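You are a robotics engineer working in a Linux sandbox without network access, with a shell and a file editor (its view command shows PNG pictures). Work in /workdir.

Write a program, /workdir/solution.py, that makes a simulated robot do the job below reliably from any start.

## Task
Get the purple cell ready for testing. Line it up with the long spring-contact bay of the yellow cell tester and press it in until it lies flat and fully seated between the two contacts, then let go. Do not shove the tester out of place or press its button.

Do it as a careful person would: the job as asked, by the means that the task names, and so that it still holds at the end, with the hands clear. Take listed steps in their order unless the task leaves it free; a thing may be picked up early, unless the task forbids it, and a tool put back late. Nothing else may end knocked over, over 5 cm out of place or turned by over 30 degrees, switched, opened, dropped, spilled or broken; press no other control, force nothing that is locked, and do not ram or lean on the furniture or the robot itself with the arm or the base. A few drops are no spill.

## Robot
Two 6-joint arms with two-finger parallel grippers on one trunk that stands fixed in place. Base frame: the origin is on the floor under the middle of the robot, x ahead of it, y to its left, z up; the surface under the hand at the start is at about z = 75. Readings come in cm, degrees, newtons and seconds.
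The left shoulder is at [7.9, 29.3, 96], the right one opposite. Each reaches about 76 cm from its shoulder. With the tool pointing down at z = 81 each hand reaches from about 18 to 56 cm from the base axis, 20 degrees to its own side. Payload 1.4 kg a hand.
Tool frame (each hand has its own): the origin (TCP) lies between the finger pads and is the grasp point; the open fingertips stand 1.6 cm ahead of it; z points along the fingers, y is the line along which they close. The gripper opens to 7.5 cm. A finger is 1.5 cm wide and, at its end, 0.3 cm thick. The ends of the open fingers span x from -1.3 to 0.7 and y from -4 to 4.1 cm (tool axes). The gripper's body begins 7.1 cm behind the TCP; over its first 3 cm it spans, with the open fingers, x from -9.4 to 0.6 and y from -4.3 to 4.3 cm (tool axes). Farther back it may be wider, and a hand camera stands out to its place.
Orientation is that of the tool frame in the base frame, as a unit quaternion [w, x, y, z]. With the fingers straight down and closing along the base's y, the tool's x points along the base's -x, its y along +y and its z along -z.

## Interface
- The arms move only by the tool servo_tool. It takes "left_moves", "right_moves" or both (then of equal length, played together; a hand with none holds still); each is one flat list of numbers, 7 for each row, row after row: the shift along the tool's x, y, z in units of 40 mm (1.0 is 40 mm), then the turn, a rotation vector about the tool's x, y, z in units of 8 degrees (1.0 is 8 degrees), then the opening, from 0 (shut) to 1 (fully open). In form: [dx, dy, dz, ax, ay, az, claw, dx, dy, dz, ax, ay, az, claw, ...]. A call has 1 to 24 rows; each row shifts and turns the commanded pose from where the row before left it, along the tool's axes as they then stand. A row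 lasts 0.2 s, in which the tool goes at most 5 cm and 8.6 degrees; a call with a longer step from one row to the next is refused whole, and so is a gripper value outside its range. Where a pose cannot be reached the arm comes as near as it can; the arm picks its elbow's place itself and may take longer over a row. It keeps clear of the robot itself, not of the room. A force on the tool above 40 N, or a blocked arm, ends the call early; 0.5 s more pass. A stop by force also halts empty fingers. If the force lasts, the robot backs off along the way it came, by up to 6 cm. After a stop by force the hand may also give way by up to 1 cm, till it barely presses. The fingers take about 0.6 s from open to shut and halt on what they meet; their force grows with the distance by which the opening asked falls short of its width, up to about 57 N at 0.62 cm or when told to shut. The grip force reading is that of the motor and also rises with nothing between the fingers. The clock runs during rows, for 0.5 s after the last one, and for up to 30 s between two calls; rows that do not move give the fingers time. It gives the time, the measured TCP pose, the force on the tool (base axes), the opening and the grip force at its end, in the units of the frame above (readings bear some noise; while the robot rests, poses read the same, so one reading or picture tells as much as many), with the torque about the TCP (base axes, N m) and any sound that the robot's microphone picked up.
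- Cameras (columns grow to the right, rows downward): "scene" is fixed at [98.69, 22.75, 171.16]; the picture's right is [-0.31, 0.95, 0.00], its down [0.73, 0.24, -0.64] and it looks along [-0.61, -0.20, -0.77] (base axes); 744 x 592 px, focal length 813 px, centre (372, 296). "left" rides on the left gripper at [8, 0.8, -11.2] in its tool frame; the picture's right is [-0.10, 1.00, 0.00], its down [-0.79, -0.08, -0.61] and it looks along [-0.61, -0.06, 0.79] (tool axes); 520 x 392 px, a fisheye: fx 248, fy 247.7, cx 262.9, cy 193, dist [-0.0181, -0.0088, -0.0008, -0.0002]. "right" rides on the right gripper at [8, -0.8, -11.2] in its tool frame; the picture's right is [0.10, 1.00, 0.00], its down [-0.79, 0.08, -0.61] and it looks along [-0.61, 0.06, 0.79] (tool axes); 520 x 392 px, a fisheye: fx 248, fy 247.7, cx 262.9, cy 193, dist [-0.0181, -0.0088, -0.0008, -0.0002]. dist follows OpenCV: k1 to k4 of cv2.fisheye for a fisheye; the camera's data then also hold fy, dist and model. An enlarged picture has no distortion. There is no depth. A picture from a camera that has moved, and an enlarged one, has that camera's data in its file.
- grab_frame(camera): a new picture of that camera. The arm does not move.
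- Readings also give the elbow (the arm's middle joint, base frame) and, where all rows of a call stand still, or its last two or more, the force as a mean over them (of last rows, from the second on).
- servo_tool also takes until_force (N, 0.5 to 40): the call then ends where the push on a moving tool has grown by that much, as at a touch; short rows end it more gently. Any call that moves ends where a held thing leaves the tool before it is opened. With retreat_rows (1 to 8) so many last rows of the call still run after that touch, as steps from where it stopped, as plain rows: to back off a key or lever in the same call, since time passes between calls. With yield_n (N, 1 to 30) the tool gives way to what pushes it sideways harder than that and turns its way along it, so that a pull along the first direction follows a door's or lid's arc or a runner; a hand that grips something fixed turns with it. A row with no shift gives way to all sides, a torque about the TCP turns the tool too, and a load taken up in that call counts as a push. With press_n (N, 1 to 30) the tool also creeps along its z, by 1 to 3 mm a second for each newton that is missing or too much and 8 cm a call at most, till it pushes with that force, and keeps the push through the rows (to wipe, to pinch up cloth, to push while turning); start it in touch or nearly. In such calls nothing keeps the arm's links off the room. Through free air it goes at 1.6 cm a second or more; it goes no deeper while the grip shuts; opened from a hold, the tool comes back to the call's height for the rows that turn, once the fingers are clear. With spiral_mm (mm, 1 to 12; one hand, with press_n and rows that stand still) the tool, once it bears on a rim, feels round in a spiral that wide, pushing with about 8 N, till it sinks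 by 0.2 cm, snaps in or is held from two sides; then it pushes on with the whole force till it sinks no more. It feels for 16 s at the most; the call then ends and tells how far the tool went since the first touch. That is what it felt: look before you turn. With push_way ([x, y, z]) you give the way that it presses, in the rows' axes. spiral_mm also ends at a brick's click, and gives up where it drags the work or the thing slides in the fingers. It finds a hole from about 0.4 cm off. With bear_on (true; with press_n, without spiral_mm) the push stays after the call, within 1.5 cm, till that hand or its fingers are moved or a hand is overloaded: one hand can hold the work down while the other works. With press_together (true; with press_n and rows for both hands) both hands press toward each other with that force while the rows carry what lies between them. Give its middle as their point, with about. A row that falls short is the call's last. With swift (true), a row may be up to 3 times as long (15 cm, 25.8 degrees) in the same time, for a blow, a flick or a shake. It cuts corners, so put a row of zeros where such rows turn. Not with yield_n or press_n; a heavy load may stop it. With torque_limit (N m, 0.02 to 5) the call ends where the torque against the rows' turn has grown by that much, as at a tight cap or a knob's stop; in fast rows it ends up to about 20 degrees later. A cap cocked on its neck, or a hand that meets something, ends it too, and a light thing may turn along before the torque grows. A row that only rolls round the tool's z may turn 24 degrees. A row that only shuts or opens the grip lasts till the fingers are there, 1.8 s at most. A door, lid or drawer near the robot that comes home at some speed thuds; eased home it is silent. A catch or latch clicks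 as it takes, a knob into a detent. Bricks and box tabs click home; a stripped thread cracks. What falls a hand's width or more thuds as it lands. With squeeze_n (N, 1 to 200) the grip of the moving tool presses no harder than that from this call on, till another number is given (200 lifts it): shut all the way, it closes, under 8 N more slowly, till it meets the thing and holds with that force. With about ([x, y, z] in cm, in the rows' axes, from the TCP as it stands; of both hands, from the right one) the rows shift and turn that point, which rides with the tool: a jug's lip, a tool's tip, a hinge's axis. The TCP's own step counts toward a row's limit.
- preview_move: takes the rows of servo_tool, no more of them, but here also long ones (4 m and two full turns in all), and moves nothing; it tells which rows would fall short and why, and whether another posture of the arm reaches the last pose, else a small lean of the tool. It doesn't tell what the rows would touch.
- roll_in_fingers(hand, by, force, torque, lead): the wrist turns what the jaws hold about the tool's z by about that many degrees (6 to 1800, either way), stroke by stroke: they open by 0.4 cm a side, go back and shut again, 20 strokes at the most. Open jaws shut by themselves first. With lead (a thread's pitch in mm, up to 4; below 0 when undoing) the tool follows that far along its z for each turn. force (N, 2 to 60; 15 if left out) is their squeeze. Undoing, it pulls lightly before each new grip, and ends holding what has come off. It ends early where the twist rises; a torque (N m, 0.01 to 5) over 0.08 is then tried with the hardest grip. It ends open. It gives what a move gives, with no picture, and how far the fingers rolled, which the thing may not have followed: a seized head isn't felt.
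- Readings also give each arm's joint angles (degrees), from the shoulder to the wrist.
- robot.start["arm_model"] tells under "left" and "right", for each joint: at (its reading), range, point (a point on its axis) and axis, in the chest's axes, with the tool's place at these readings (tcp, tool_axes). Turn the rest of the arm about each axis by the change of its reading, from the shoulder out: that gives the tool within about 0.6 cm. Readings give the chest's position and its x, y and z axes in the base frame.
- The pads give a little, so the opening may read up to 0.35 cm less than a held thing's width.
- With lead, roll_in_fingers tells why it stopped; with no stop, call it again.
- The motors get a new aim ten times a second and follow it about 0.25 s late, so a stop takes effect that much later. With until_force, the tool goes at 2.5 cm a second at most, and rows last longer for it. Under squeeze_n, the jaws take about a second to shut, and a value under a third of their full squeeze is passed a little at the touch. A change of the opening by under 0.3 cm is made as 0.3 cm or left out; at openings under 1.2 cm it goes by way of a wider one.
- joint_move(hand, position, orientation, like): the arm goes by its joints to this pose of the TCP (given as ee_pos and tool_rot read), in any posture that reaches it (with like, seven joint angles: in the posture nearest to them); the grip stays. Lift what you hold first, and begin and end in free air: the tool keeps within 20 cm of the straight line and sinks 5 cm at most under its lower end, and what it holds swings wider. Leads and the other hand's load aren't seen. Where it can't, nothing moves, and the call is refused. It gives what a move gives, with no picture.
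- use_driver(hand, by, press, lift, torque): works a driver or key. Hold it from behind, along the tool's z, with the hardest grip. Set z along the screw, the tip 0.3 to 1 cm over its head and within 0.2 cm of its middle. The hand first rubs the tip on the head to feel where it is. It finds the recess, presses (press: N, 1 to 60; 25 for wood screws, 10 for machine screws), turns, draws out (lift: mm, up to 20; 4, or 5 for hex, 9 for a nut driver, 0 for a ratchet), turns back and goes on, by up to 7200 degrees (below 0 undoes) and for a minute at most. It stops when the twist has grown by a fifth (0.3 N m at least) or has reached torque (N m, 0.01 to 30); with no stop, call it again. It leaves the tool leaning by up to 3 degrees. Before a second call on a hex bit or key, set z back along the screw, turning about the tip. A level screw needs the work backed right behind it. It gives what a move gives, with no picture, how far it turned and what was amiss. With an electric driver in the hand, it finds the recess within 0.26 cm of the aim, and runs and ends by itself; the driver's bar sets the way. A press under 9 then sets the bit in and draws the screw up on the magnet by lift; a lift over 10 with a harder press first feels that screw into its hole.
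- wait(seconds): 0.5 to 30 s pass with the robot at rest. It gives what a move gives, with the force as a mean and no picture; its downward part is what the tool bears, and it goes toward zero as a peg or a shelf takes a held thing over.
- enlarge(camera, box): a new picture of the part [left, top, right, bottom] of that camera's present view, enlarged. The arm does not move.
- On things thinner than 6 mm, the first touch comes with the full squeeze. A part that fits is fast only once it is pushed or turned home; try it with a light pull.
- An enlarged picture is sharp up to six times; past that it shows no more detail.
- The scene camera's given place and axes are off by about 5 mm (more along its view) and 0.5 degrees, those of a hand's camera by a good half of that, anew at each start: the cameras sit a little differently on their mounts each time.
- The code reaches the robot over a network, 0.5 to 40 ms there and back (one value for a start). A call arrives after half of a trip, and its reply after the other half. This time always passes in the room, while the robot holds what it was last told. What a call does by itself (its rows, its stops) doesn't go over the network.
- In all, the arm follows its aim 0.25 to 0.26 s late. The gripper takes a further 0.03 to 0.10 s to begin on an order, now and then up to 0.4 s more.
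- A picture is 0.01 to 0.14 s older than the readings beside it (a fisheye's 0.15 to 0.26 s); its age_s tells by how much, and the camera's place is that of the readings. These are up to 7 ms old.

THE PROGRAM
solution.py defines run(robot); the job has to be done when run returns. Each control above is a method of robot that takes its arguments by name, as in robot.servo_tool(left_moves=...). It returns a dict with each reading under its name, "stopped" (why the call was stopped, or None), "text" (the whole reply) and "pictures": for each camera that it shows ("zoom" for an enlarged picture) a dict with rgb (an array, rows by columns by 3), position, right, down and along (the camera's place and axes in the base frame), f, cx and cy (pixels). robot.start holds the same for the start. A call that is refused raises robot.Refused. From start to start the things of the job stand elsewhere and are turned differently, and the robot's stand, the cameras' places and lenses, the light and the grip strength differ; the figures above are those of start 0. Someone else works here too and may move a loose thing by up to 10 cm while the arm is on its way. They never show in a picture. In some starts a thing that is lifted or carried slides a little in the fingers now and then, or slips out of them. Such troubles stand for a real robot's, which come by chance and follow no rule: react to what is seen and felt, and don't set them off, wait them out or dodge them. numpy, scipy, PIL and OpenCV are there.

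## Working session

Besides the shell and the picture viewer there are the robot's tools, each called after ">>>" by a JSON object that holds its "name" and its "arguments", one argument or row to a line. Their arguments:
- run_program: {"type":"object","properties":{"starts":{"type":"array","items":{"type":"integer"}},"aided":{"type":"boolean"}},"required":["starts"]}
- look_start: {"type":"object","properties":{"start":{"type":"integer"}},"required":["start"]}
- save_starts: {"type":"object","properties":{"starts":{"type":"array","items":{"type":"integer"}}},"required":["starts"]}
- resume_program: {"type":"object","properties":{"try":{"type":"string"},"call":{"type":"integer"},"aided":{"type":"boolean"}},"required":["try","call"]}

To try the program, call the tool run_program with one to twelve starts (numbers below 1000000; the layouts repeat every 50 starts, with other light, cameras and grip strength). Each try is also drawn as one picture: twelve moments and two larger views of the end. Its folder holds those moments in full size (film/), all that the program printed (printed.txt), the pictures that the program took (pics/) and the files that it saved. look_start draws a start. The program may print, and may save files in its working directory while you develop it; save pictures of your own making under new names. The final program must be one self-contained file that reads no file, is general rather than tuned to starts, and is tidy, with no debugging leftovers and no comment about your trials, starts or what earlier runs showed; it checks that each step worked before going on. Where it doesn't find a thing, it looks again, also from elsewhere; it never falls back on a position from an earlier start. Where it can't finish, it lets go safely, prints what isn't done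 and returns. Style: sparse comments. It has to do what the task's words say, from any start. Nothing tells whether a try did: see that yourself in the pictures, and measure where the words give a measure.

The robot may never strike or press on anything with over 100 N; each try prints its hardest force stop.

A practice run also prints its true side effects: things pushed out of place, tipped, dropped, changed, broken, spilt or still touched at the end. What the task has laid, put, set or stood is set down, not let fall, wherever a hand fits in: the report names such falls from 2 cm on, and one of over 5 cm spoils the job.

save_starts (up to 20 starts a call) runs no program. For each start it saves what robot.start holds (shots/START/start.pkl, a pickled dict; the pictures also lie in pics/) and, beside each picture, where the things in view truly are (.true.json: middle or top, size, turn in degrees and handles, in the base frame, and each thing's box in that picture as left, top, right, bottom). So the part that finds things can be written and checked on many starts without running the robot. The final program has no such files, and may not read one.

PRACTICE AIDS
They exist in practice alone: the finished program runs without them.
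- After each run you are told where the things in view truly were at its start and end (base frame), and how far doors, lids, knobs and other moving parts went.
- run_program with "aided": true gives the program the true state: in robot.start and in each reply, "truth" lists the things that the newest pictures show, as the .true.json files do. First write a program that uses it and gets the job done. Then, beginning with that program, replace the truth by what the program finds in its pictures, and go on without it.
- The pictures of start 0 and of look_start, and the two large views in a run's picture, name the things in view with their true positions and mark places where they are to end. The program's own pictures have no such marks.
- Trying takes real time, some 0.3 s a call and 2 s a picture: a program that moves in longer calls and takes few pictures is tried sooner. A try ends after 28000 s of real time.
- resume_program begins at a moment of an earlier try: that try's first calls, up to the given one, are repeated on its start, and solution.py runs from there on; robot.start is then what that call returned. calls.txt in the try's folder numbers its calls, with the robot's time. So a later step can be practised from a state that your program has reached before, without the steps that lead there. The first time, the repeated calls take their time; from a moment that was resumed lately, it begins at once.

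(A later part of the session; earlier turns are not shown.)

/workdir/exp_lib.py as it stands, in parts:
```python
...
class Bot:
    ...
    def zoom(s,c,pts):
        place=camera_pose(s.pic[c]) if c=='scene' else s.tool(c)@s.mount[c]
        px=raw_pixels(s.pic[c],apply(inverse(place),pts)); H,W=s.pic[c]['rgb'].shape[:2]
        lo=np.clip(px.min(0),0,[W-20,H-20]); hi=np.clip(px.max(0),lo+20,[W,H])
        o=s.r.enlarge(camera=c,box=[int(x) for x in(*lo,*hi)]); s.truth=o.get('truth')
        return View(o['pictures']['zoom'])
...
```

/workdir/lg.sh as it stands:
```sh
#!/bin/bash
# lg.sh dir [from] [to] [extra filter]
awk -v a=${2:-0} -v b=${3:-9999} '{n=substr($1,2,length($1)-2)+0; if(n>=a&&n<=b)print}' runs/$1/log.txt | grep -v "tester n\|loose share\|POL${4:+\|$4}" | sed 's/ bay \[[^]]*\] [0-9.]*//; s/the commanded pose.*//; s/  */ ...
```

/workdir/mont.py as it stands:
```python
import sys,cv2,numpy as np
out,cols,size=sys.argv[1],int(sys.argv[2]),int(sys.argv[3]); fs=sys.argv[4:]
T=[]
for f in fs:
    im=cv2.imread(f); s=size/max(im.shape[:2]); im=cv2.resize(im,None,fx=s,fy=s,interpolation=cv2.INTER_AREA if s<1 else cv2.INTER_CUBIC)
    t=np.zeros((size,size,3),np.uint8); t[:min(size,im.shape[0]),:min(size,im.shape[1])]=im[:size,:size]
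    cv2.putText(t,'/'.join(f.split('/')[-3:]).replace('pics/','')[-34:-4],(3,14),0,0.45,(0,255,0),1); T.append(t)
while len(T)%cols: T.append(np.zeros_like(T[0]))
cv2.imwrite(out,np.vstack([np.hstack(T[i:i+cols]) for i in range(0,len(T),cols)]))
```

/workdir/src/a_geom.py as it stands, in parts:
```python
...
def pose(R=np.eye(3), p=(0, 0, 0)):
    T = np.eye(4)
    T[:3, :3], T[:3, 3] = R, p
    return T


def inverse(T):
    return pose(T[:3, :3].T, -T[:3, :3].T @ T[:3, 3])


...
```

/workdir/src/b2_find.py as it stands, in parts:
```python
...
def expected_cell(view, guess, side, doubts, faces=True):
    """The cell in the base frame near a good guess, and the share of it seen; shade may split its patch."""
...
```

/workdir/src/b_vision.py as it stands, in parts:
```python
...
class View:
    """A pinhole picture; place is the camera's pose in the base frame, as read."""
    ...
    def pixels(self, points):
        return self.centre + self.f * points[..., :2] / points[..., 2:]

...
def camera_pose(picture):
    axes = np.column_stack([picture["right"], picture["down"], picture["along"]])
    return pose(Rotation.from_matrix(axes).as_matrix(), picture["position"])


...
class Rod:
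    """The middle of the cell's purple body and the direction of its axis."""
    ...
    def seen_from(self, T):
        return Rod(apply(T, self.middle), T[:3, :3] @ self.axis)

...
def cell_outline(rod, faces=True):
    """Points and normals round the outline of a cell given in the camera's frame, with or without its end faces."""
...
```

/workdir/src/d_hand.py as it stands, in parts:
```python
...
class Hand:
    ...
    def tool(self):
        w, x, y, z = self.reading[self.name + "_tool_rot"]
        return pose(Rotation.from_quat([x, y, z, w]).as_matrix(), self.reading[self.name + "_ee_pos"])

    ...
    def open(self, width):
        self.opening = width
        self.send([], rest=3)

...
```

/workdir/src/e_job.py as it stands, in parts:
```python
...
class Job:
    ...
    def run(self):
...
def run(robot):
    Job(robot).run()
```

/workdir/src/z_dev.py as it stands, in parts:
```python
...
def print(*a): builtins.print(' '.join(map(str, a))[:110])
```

View /tmp/m.png

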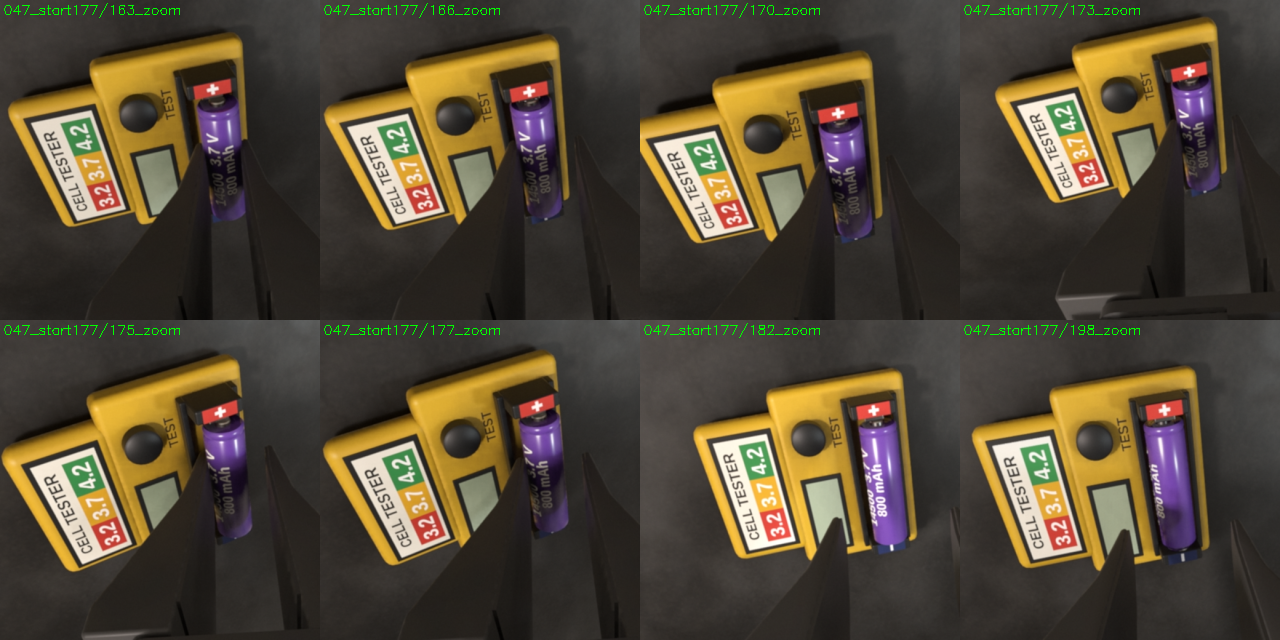

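```bash
cd /workdir && ./lg.sh 048_start277 40 62 | cut -c1-150; python - <<'E'
import glob,re
rows=[l.split() for l in open('runs/048_start277/calls.txt')]
en=[int(r[0]) for r in rows if r[-1]=='enlarge']
pics=sorted(glob.glob('runs/048_start277/pics/*zoom.png'))
print(len(en),len(pics))
m=dict(zip(en,pics)); print({k:v[-12:-9] for k,v in m.items()})
import subprocess
subprocess.run(['python','mont.py','/tmp/m.png','3','430']+[m[k] for k in en if 54<=k<=77][:9])
E
for d in runs/03[5-9]_* runs/04[0-8]_*; do [ -f $d/log.txt ] && awk -v d=$(basename $d) '/carry/{c=1} / at \[/{if(c){s=$0; sub(/.*TRUE/,"",s); sub(/\].*/,"",s); sub(/\[/,"",s); n=split(s,a," "); print a[3], d, a[1], a[2]}; c=0}' $d/log.txt; done | sort -n | awk 'NF==4' | (head -8; echo ...; tail -3)
```

```text
[43] tester [54.88 0.06 75. ] [0.71 0.7 0. ]
[44] cell [35.68 -8.8 76.52] [-0.7 -0.71 0.01] 5.9
[44] plan left 1 0 -6 None
[48] cell [ 35.67 -11.55 77. ] [-0.69 -0.72 0.06] 6.2
[50] cell [ 35.55 -11.7 76.43] [-0.69 -0.73 0.06] 6.5
[54] cell [ 35.68 -11.33 76.33] [-0.68 -0.73 0.06] 6.8
[56] down [-0. -0.04 0.55] [-0.29 0.79 0.16 -0.5 -0.36 -0.27] 1.3
[57] down [ 0.07 -0.1 0.52] [-0.29 1.07 0.46 -0.77 -0.35 -0.21] 4.0
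[58] down [ 0.12 -0.15 0.48] [-0.18 1.4 0.61 -0.74 -0. 0.03] 3.8
[60] shut 1.29 [ 0.07 -0.2 0.61] TRUE [-20.08 7.21 0.7 ] yaw -134.0 top 76.2
[61] held [-0.42 -0.16 1.56] [ 1. -0.01 -0.1 ] 0.58 1.29
50 50
{1: '001', 2: '002', 3: '003', 4: '004', 7: '008', 9: '010', 12: '014', 20: '023', 24: '028', 27: '032', 42: '051', 43: '052', 44: '053', 48: '058', 50: '061', 54: '065', 61: '074', 65: '078', 69: '084', 71: '086', 73: '088', 75: '091', 77: '093', 79: '095', 81: '097', 83: '100', 85: '102', 87: '104', 90: '108', 92: '110', 96: '115', 98: '117', 99: '118', 100: '119', 104: '125', 108: '130', 110: '133', 117: '140', 124: '148', 135: '161', 138: '164', 140: '166', 142: '168', 144: '170', 146: '172', 148: '175', 151: '178', 153: '180', 157: '184', 168: '197'}
3. 048_start277 0.07 1.77
3.2 045_start227 0.28 0.99
3.8 036_start101 0.28 0.71
3.8 045_start208 0.78 1.2
3.9 041_start108 0.07 1.63
4. 035_start122 -0.49 0.07
4. 036_start108 0.07 1.63
4. 045_start181 -0.64 0.49
...
```

View /tmp/m.png

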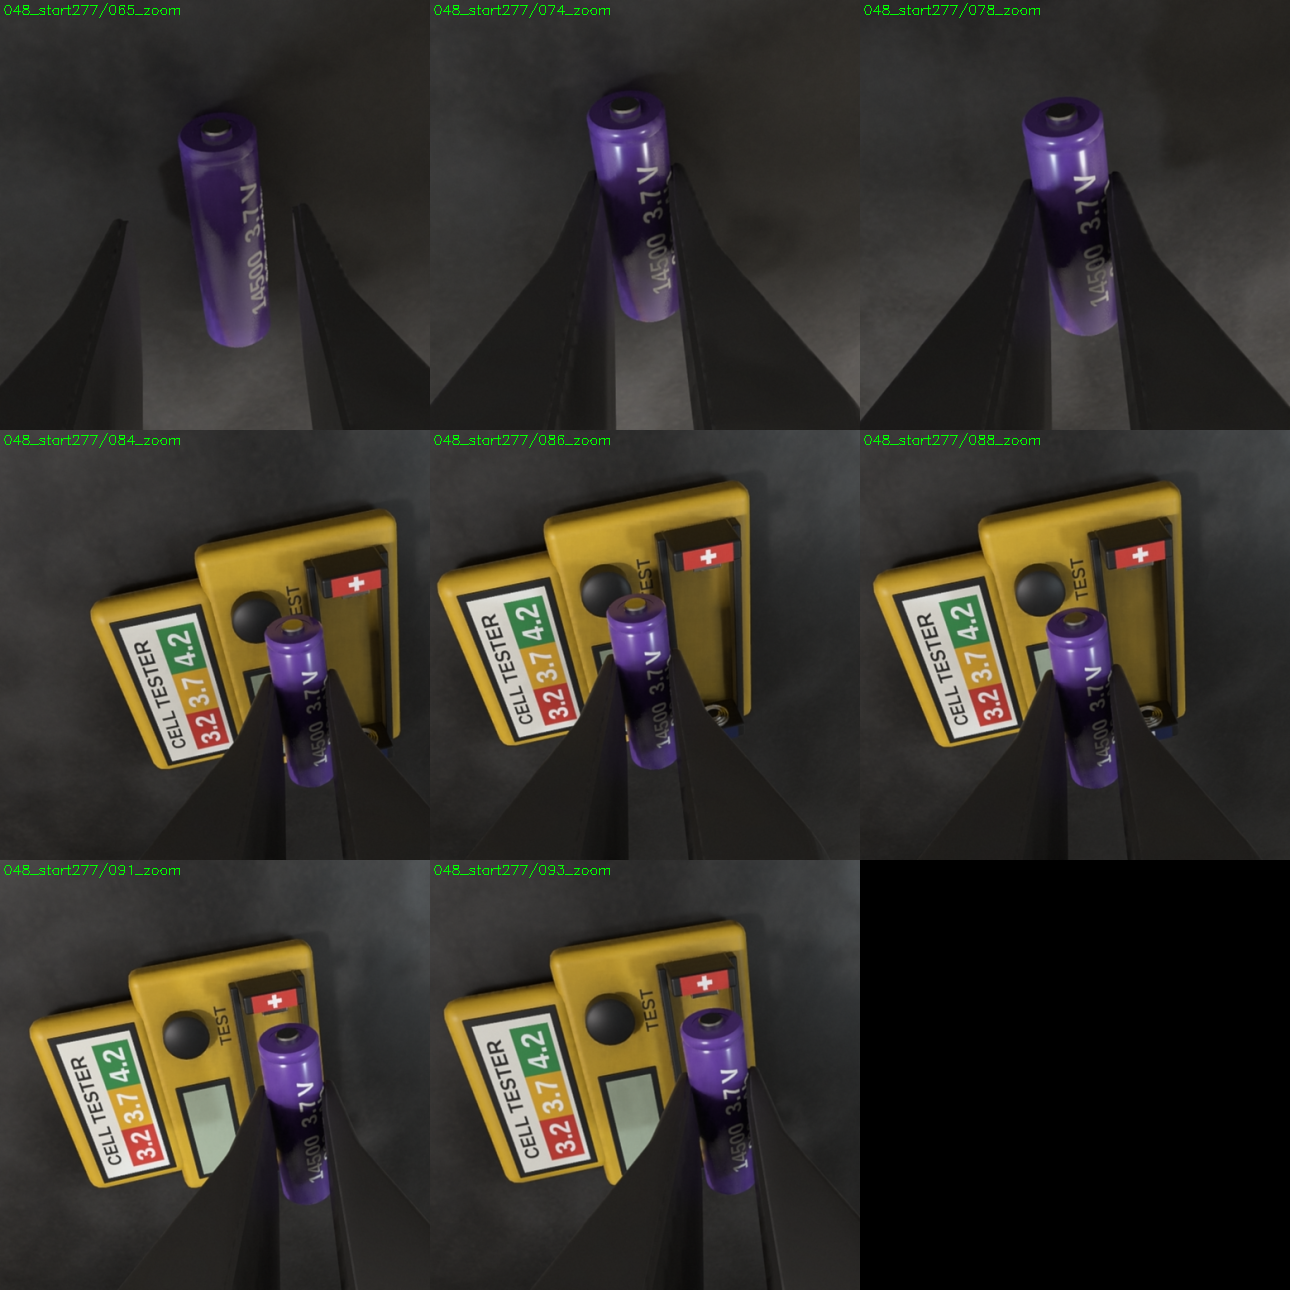

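>>> {"name": "save_starts", "arguments": {
  "starts": [277]
}}

```text
shots/277: start.pkl, pics/000_scene.true.json, pics/000_right.true.json, pics/000_left.true.json
```

```bash
cd /workdir && cat > /tmp/mis.py <<'E'
import pickle,json,cv2,numpy as np
exec(open('/workdir/src/a_geom.py').read()+open('/workdir/src/b_vision.py').read()+open('/workdir/src/b2_find.py').read())
np.set_printoptions(precision=2,suppress=True)
log=lambda *a:0
st=pickle.load(open('shots/277/start.pkl','rb'))
w,x,y,z=st['left_tool_rot']; T0=pose(Rotation.from_quat([x,y,z,w]).as_matrix(),st['left_ee_pos'])
mount=inverse(T0)@camera_pose(st['pictures']['left'])
def load(n):
    p=json.load(open(f'runs/048_start277/pics/{n}_zoom.json')); p['rgb']=cv2.imread(f'runs/048_start277/pics/{n}_zoom.png')[...,::-1]
    return View(p)
last=Rod([-0.43,-0.08,1.55],[.99,0,-.1])
out=[]
for n in ('078','084','086','088','091','093'):
    v=load(n); tool=v.place@inverse(mount); im=v.rgb[...,::-1].copy()
    im=cv2.resize(im,None,fx=2,fy=2,interpolation=cv2.INTER_CUBIC)
    for d,c in (((0.015,0.1,0.4,0.03,0.15),(0,255,0)),((0.6,0.25,0.6,0.04,0.15),(0,0,255)),((0.015,0.1,0.08,0.02,0.02),(255,255,0))):
        r,s=expected_cell(v,last.seen_from(tool),tool[:3,1],d); h=r.seen_from(inverse(tool)); print(n,d,h.middle,h.axis,round(s,2))
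        P=v.pixels(cell_outline(r.seen_from(inverse(v.place)))[0])
        for p in P: cv2.circle(im,tuple(int(a) for a in 2*p+1),1,c,-1)
    m=(2*P.mean(0)).astype(int); hs=330
    im=cv2.copyMakeBorder(im,hs,hs,hs,hs,0)[m[1]:m[1]+2*hs,m[0]+hs-200:m[0]+hs+200]; out.append(im)
cv2.imwrite('/tmp/m.png',np.hstack(out[1:4]))
E
python /tmp/mis.py
```

```text
078 (0.015, 0.1, 0.4, 0.03, 0.15) [-0.44 -0.15  1.51] [ 0.99 -0.   -0.1 ] 0.58
078 (0.6, 0.25, 0.6, 0.04, 0.15) [-0.45 -0.15  1.54] [ 0.99 -0.   -0.1 ] 0.58
078 (0.015, 0.1, 0.08, 0.02, 0.02) [-0.44 -0.15  1.51] [ 0.99 -0.   -0.1 ] 0.58
084 (0.015, 0.1, 0.4, 0.03, 0.15) [-0.44 -0.15  1.52] [ 0.99 -0.   -0.1 ] 0.44
084 (0.6, 0.25, 0.6, 0.04, 0.15) [-0.5  -0.16  1.61] [ 1.   -0.   -0.09] 0.45
084 (0.015, 0.1, 0.08, 0.02, 0.02) [-0.44 -0.15  1.52] [ 0.99 -0.   -0.1 ] 0.44
086 (0.015, 0.1, 0.4, 0.03, 0.15) [-0.43 -0.16  1.56] [ 1.   -0.   -0.08] 0.26
086 (0.6, 0.25, 0.6, 0.04, 0.15) [-0.84 -0.18  1.82] [ 0.99  0.01 -0.17] 0.46
086 (0.015, 0.1, 0.08, 0.02, 0.02) [-0.43 -0.16  1.54] [ 1.   -0.   -0.09] 0.27
088 (0.015, 0.1, 0.4, 0.03, 0.15) [-0.44 -0.15  1.5 ] [ 0.99  0.   -0.11] 0.6
088 (0.6, 0.25, 0.6, 0.04, 0.15) [-0.46 -0.15  1.54] [ 0.99  0.   -0.1 ] 0.6
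088 (0.015, 0.1, 0.08, 0.02, 0.02) [-0.44 -0.15  1.51] [ 0.99  0.   -0.11] 0.6
091 (0.015, 0.1, 0.4, 0.03, 0.15) [-0.44 -0.16  1.52] [ 0.99 -0.   -0.11] 0.61
091 (0.6, 0.25, 0.6, 0.04, 0.15) [-0.53 -0.17  1.67] [ 1.   -0.   -0.08] 0.63
091 (0.015, 0.1, 0.08, 0.02, 0.02) [-0.44 -0.16  1.52] [ 0.99 -0.   -0.1 ] 0.61
093 (0.015, 0.1, 0.4, 0.03, 0.15) [-0.44 -0.16  1.52] [ 0.99 -0.   -0.11] 0.6
093 (0.6, 0.25, 0.6, 0.04, 0.15) [-0.49 -0.16  1.6 ] [ 1.   -0.   -0.09] 0.6
093 (0.015, 0.1, 0.08, 0.02, 0.02) [-0.44 -0.16  1.52] [ 0.99 -0.   -0.11] 0.6
```

View /tmp/m.png

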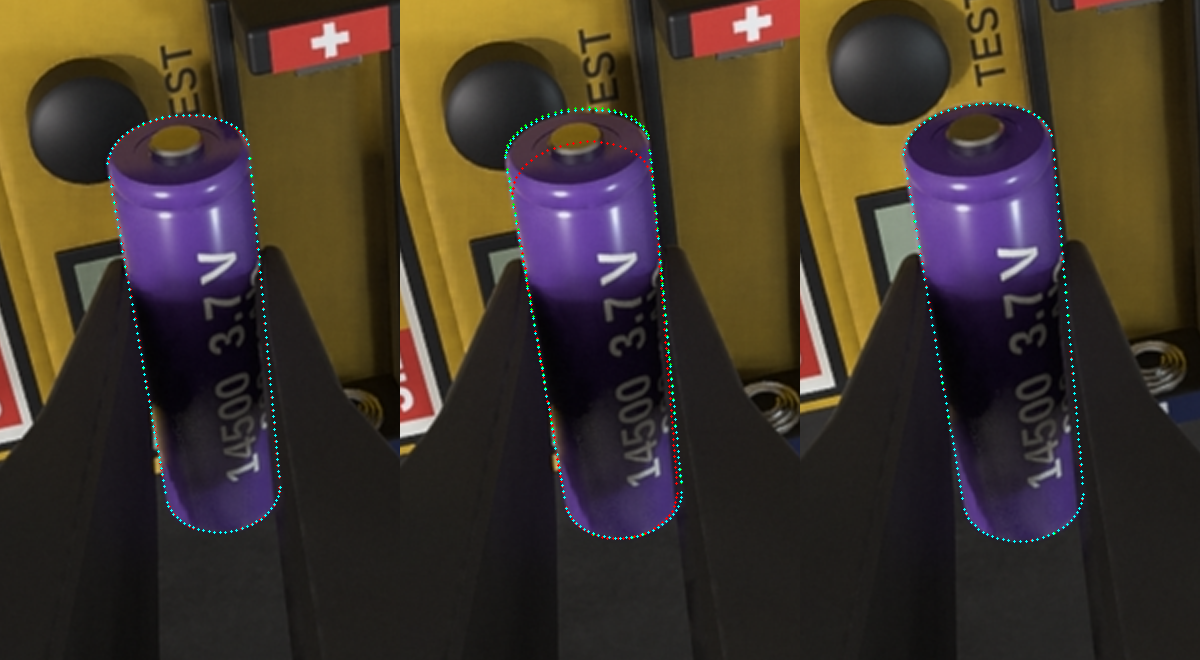

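```bash
cd /workdir && cat > /tmp/arr.py <<'E'
import glob,re,numpy as np,collections
rows=[]
for d in sorted(glob.glob('runs/03[3-9]_*')+glob.glob('runs/04[0-8]_*')):
    try: L=open(d+'/log.txt').read().splitlines(); TR={int(l[1:l.index(']')]):l for l in open(d+'/trace.txt')}
    except Exception: continue
    c=None
    for l in L:
        if '] carry' in l and 'TRUE' in l:
            p=l.split(); c=(float(p[2]),float(p[3]),[float(v) for v in re.search(r'TRUE \[(.*?)\]',l).group(1).split()])
        elif '] at [' in l and c and 'TRUE' in l:
            n=int(l[1:l.index(']')]); t=[float(v) for v in re.search(r'TRUE \[(.*?)\]',l).group(1).split()]
            tr=TR.get(n-1); g=[float(v) for v in re.search(r'gap \[(.*?)\]',tr).group(1).split()] if tr else [0,0,0]
            if np.hypot(*c[2][:2])>5: rows.append((abs(c[1]),c[2][2],*t,g[2],d[5:]))
            c=None
by=collections.defaultdict(list)
for r in rows: by[r[0]].append(r)
for k in sorted(by):
    a=np.array([r[1:6] for r in by[k]]); print(k,len(a),'lifted %.1f'%a[:,0].mean(),'arrive z mean %.2f sd %.2f min %.1f max %.1f'%(a[:,3].mean(),a[:,3].std(),a[:,3].min(),a[:,3].max()),'y %.2f sd %.2f'%(a[:,2].mean(),a[:,2].std()),'sag %.2f'%a[:,4].mean())
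for r in sorted(rows,key=lambda r:r[4])[:12]: print(r)
for r in sorted(rows,key=lambda r:r[4])[-5:]: print(r)
E
python /tmp/arr.py; grep -n "^\[6[5-8]\]" runs/048_start277/trace.txt | cut -c1-200;  grep -n "^\[9[0-9]\]" runs/045_start227/trace.txt | cut -c1-200
```

```text
0.0 16 lifted 4.6 arrive z mean 4.89 sd 0.49 min 4.0 max 5.5 y 0.33 sd 0.75 sag 0.19
8.0 14 lifted 4.7 arrive z mean 5.26 sd 0.40 min 4.4 max 5.8 y 0.18 sd 0.68 sag -0.15
12.0 15 lifted 4.6 arrive z mean 4.99 sd 0.50 min 4.2 max 5.5 y -0.01 sd 0.49 sag 0.06
16.0 2 lifted 4.8 arrive z mean 4.70 sd 0.50 min 4.2 max 5.2 y 0.70 sd 0.70 sag 0.23
20.0 17 lifted 4.6 arrive z mean 4.49 sd 0.84 min 3.0 max 5.8 y 0.88 sd 0.66 sag 0.17
24.0 10 lifted 4.6 arrive z mean 4.83 sd 0.58 min 3.8 max 5.4 y 0.70 sd 0.43 sag 0.00
28.0 2 lifted 4.6 arrive z mean 5.30 sd 0.10 min 5.2 max 5.4 y -1.20 sd 0.71 sag -0.48
(20.0, 4.3, 0.07, 1.77, 3.0, 1.06, '048_start277')
(20.0, 4.5, 0.28, 0.99, 3.2, 0.77, '045_start227')
(24.0, 5.1, 0.28, 0.71, 3.8, 0.7, '036_start101')
(20.0, 4.8, 0.78, 1.2, 3.8, 0.9, '045_start208')
(20.0, 4.9, 0.35, 1.34, 3.9, 0.88, '033_start58')
(20.0, 4.9, 0.07, 1.63, 3.9, 0.96, '041_start108')
(0.0, 4.4, -0.49, 0.07, 4.0, 0.81, '035_start122')
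(20.0, 4.8, 0.07, 1.63, 4.0, 0.81, '036_start108')
(24.0, 4.8, -0.64, 0.49, 4.0, 0.93, '045_start181')
(24.0, 4.2, -0.64, 0.64, 4.1, 0.98, '044_start181')
(20.0, 4.5, 0.78, 1.2, 4.1, 0.87, '046_start208')
(20.0, 4.4, 0.49, 0.78, 4.1, 0.02, '046_start227')
(8.0, 5.0, -0.85, -0.42, 5.7, -0.29, '035_start133')
(20.0, 4.7, 0.0, 0.0, 5.7, -0.35, '036_start136')
(20.0, 4.5, 0.49, 0.21, 5.7, -0.43, '045_start236')
(20.0, 4.8, -0.78, -0.21, 5.8, -0.57, '038_start36')
(8.0, 4.7, -0.92, 0.07, 5.8, -0.36, '044_start179')
48:[66] l t 83.7 aim [38.94 -6.13 82.54] gap [ 0.2  -0.06  0.72] [-0.8  -0.35 -0.26] q [44.6 60.8 49.4 64.2 88.3 30.5] F [5.3, -6.5, -1.3] w 1.29  TRUE [-14.57   8.49   4.6 ] yaw 165.0 bay [55.9, 0.6]
49:[67] l t 87.7 aim [46.55 -0.94 82.31] gap [ 0.14 -0.04  0.62] [-0.52 -0.68 -0.14] q [ 38.4  58.6  53.4  56.4  84.1 -36.1] F [3.6, -3.6, -0.8] w 1.29  TRUE [-6.36  6.51  4.4 ] yaw 104.0 bay [55.9, 0
50:[68] l t 92.2 aim [55.    0.66 82.09] gap [ 0.34 -0.1   1.06] [-0.69 -0.84  0.02] q [  32.4   57.    61.    44.8   80.1 -102.3] F [-0.8, -0.6, -2.0] w 1.29  TRUE [0.07 1.77 3.  ] yaw 44.0 bay [55.9
61:[91] l t 110.2 aim [ 32.51 -12.68  79.4 ] gap [ 0.14 -0.16  0.92] [-0.98 -0.6   0.09] q [ 59.5  66.7  44.9  68.3  79.6 -73.7] F [5.0, -9.1, -1.5] w 1.28  TRUE [-23.26   8.56   1.3 ] yaw 46.0 bay [5
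62:[92] l t 112.5 aim [ 32.48 -12.78  82.76] gap [-0.03 -0.16  0.93] [-0.76 -0.72  0.21] q [ 59.6  63.   44.4  70.8  80.1 -73.4] F [1.8, -0.5, -1.6] w 1.28  TRUE [-23.19   8.2    4.5 ] yaw 46.0 bay [5
63:[93] l t 113.2 aim [ 32.48 -12.78  82.76] gap [-0.03 -0.16  0.92] [-0.76 -0.72  0.21] q [ 59.6  63.   44.4  70.8  80.1 -73.4] F [1.5, -2.1, -2.2] w 1.28  TRUE [-23.19   8.2    4.5 ] yaw 46.0 bay [5
64:[95] l t 116.5 aim [45.05 -7.51 82.37] gap [0.21 0.2  0.51] [-0.4  -0.4   0.11] q [ 45.8  60.2  50.5  59.   80.4 -87.6] F [8.4, -9.5, -0.8] w 1.28  TRUE [-12.23   3.18   4.1 ] yaw 45.0 bay [55.9, 0
65:[96] l t 120.2 aim [55.97  0.63 81.99] gap [0.32 0.15 0.77] [-0.57 -0.7  -0.14] q [  32.1   59.7   55.4   47.5   80.1 -101.7] F [0.3, -0.4, -1.7] w 1.28  TRUE [0.28 0.99 3.2 ] yaw 45.0 bay [55.9, 0
66:[98] l t 121.7 aim [55.72  0.39 82.49] gap [ 0.23 -0.03  1.22] [-0.71 -0.93 -0.2 ] q [  32.3   59.7   55.3   47.8   80.1 -101.6] F [-0.6, 0.7, -1.7] w 1.28  TRUE [0.21 1.06 3.2 ] yaw 45.0 bay [55.9
```

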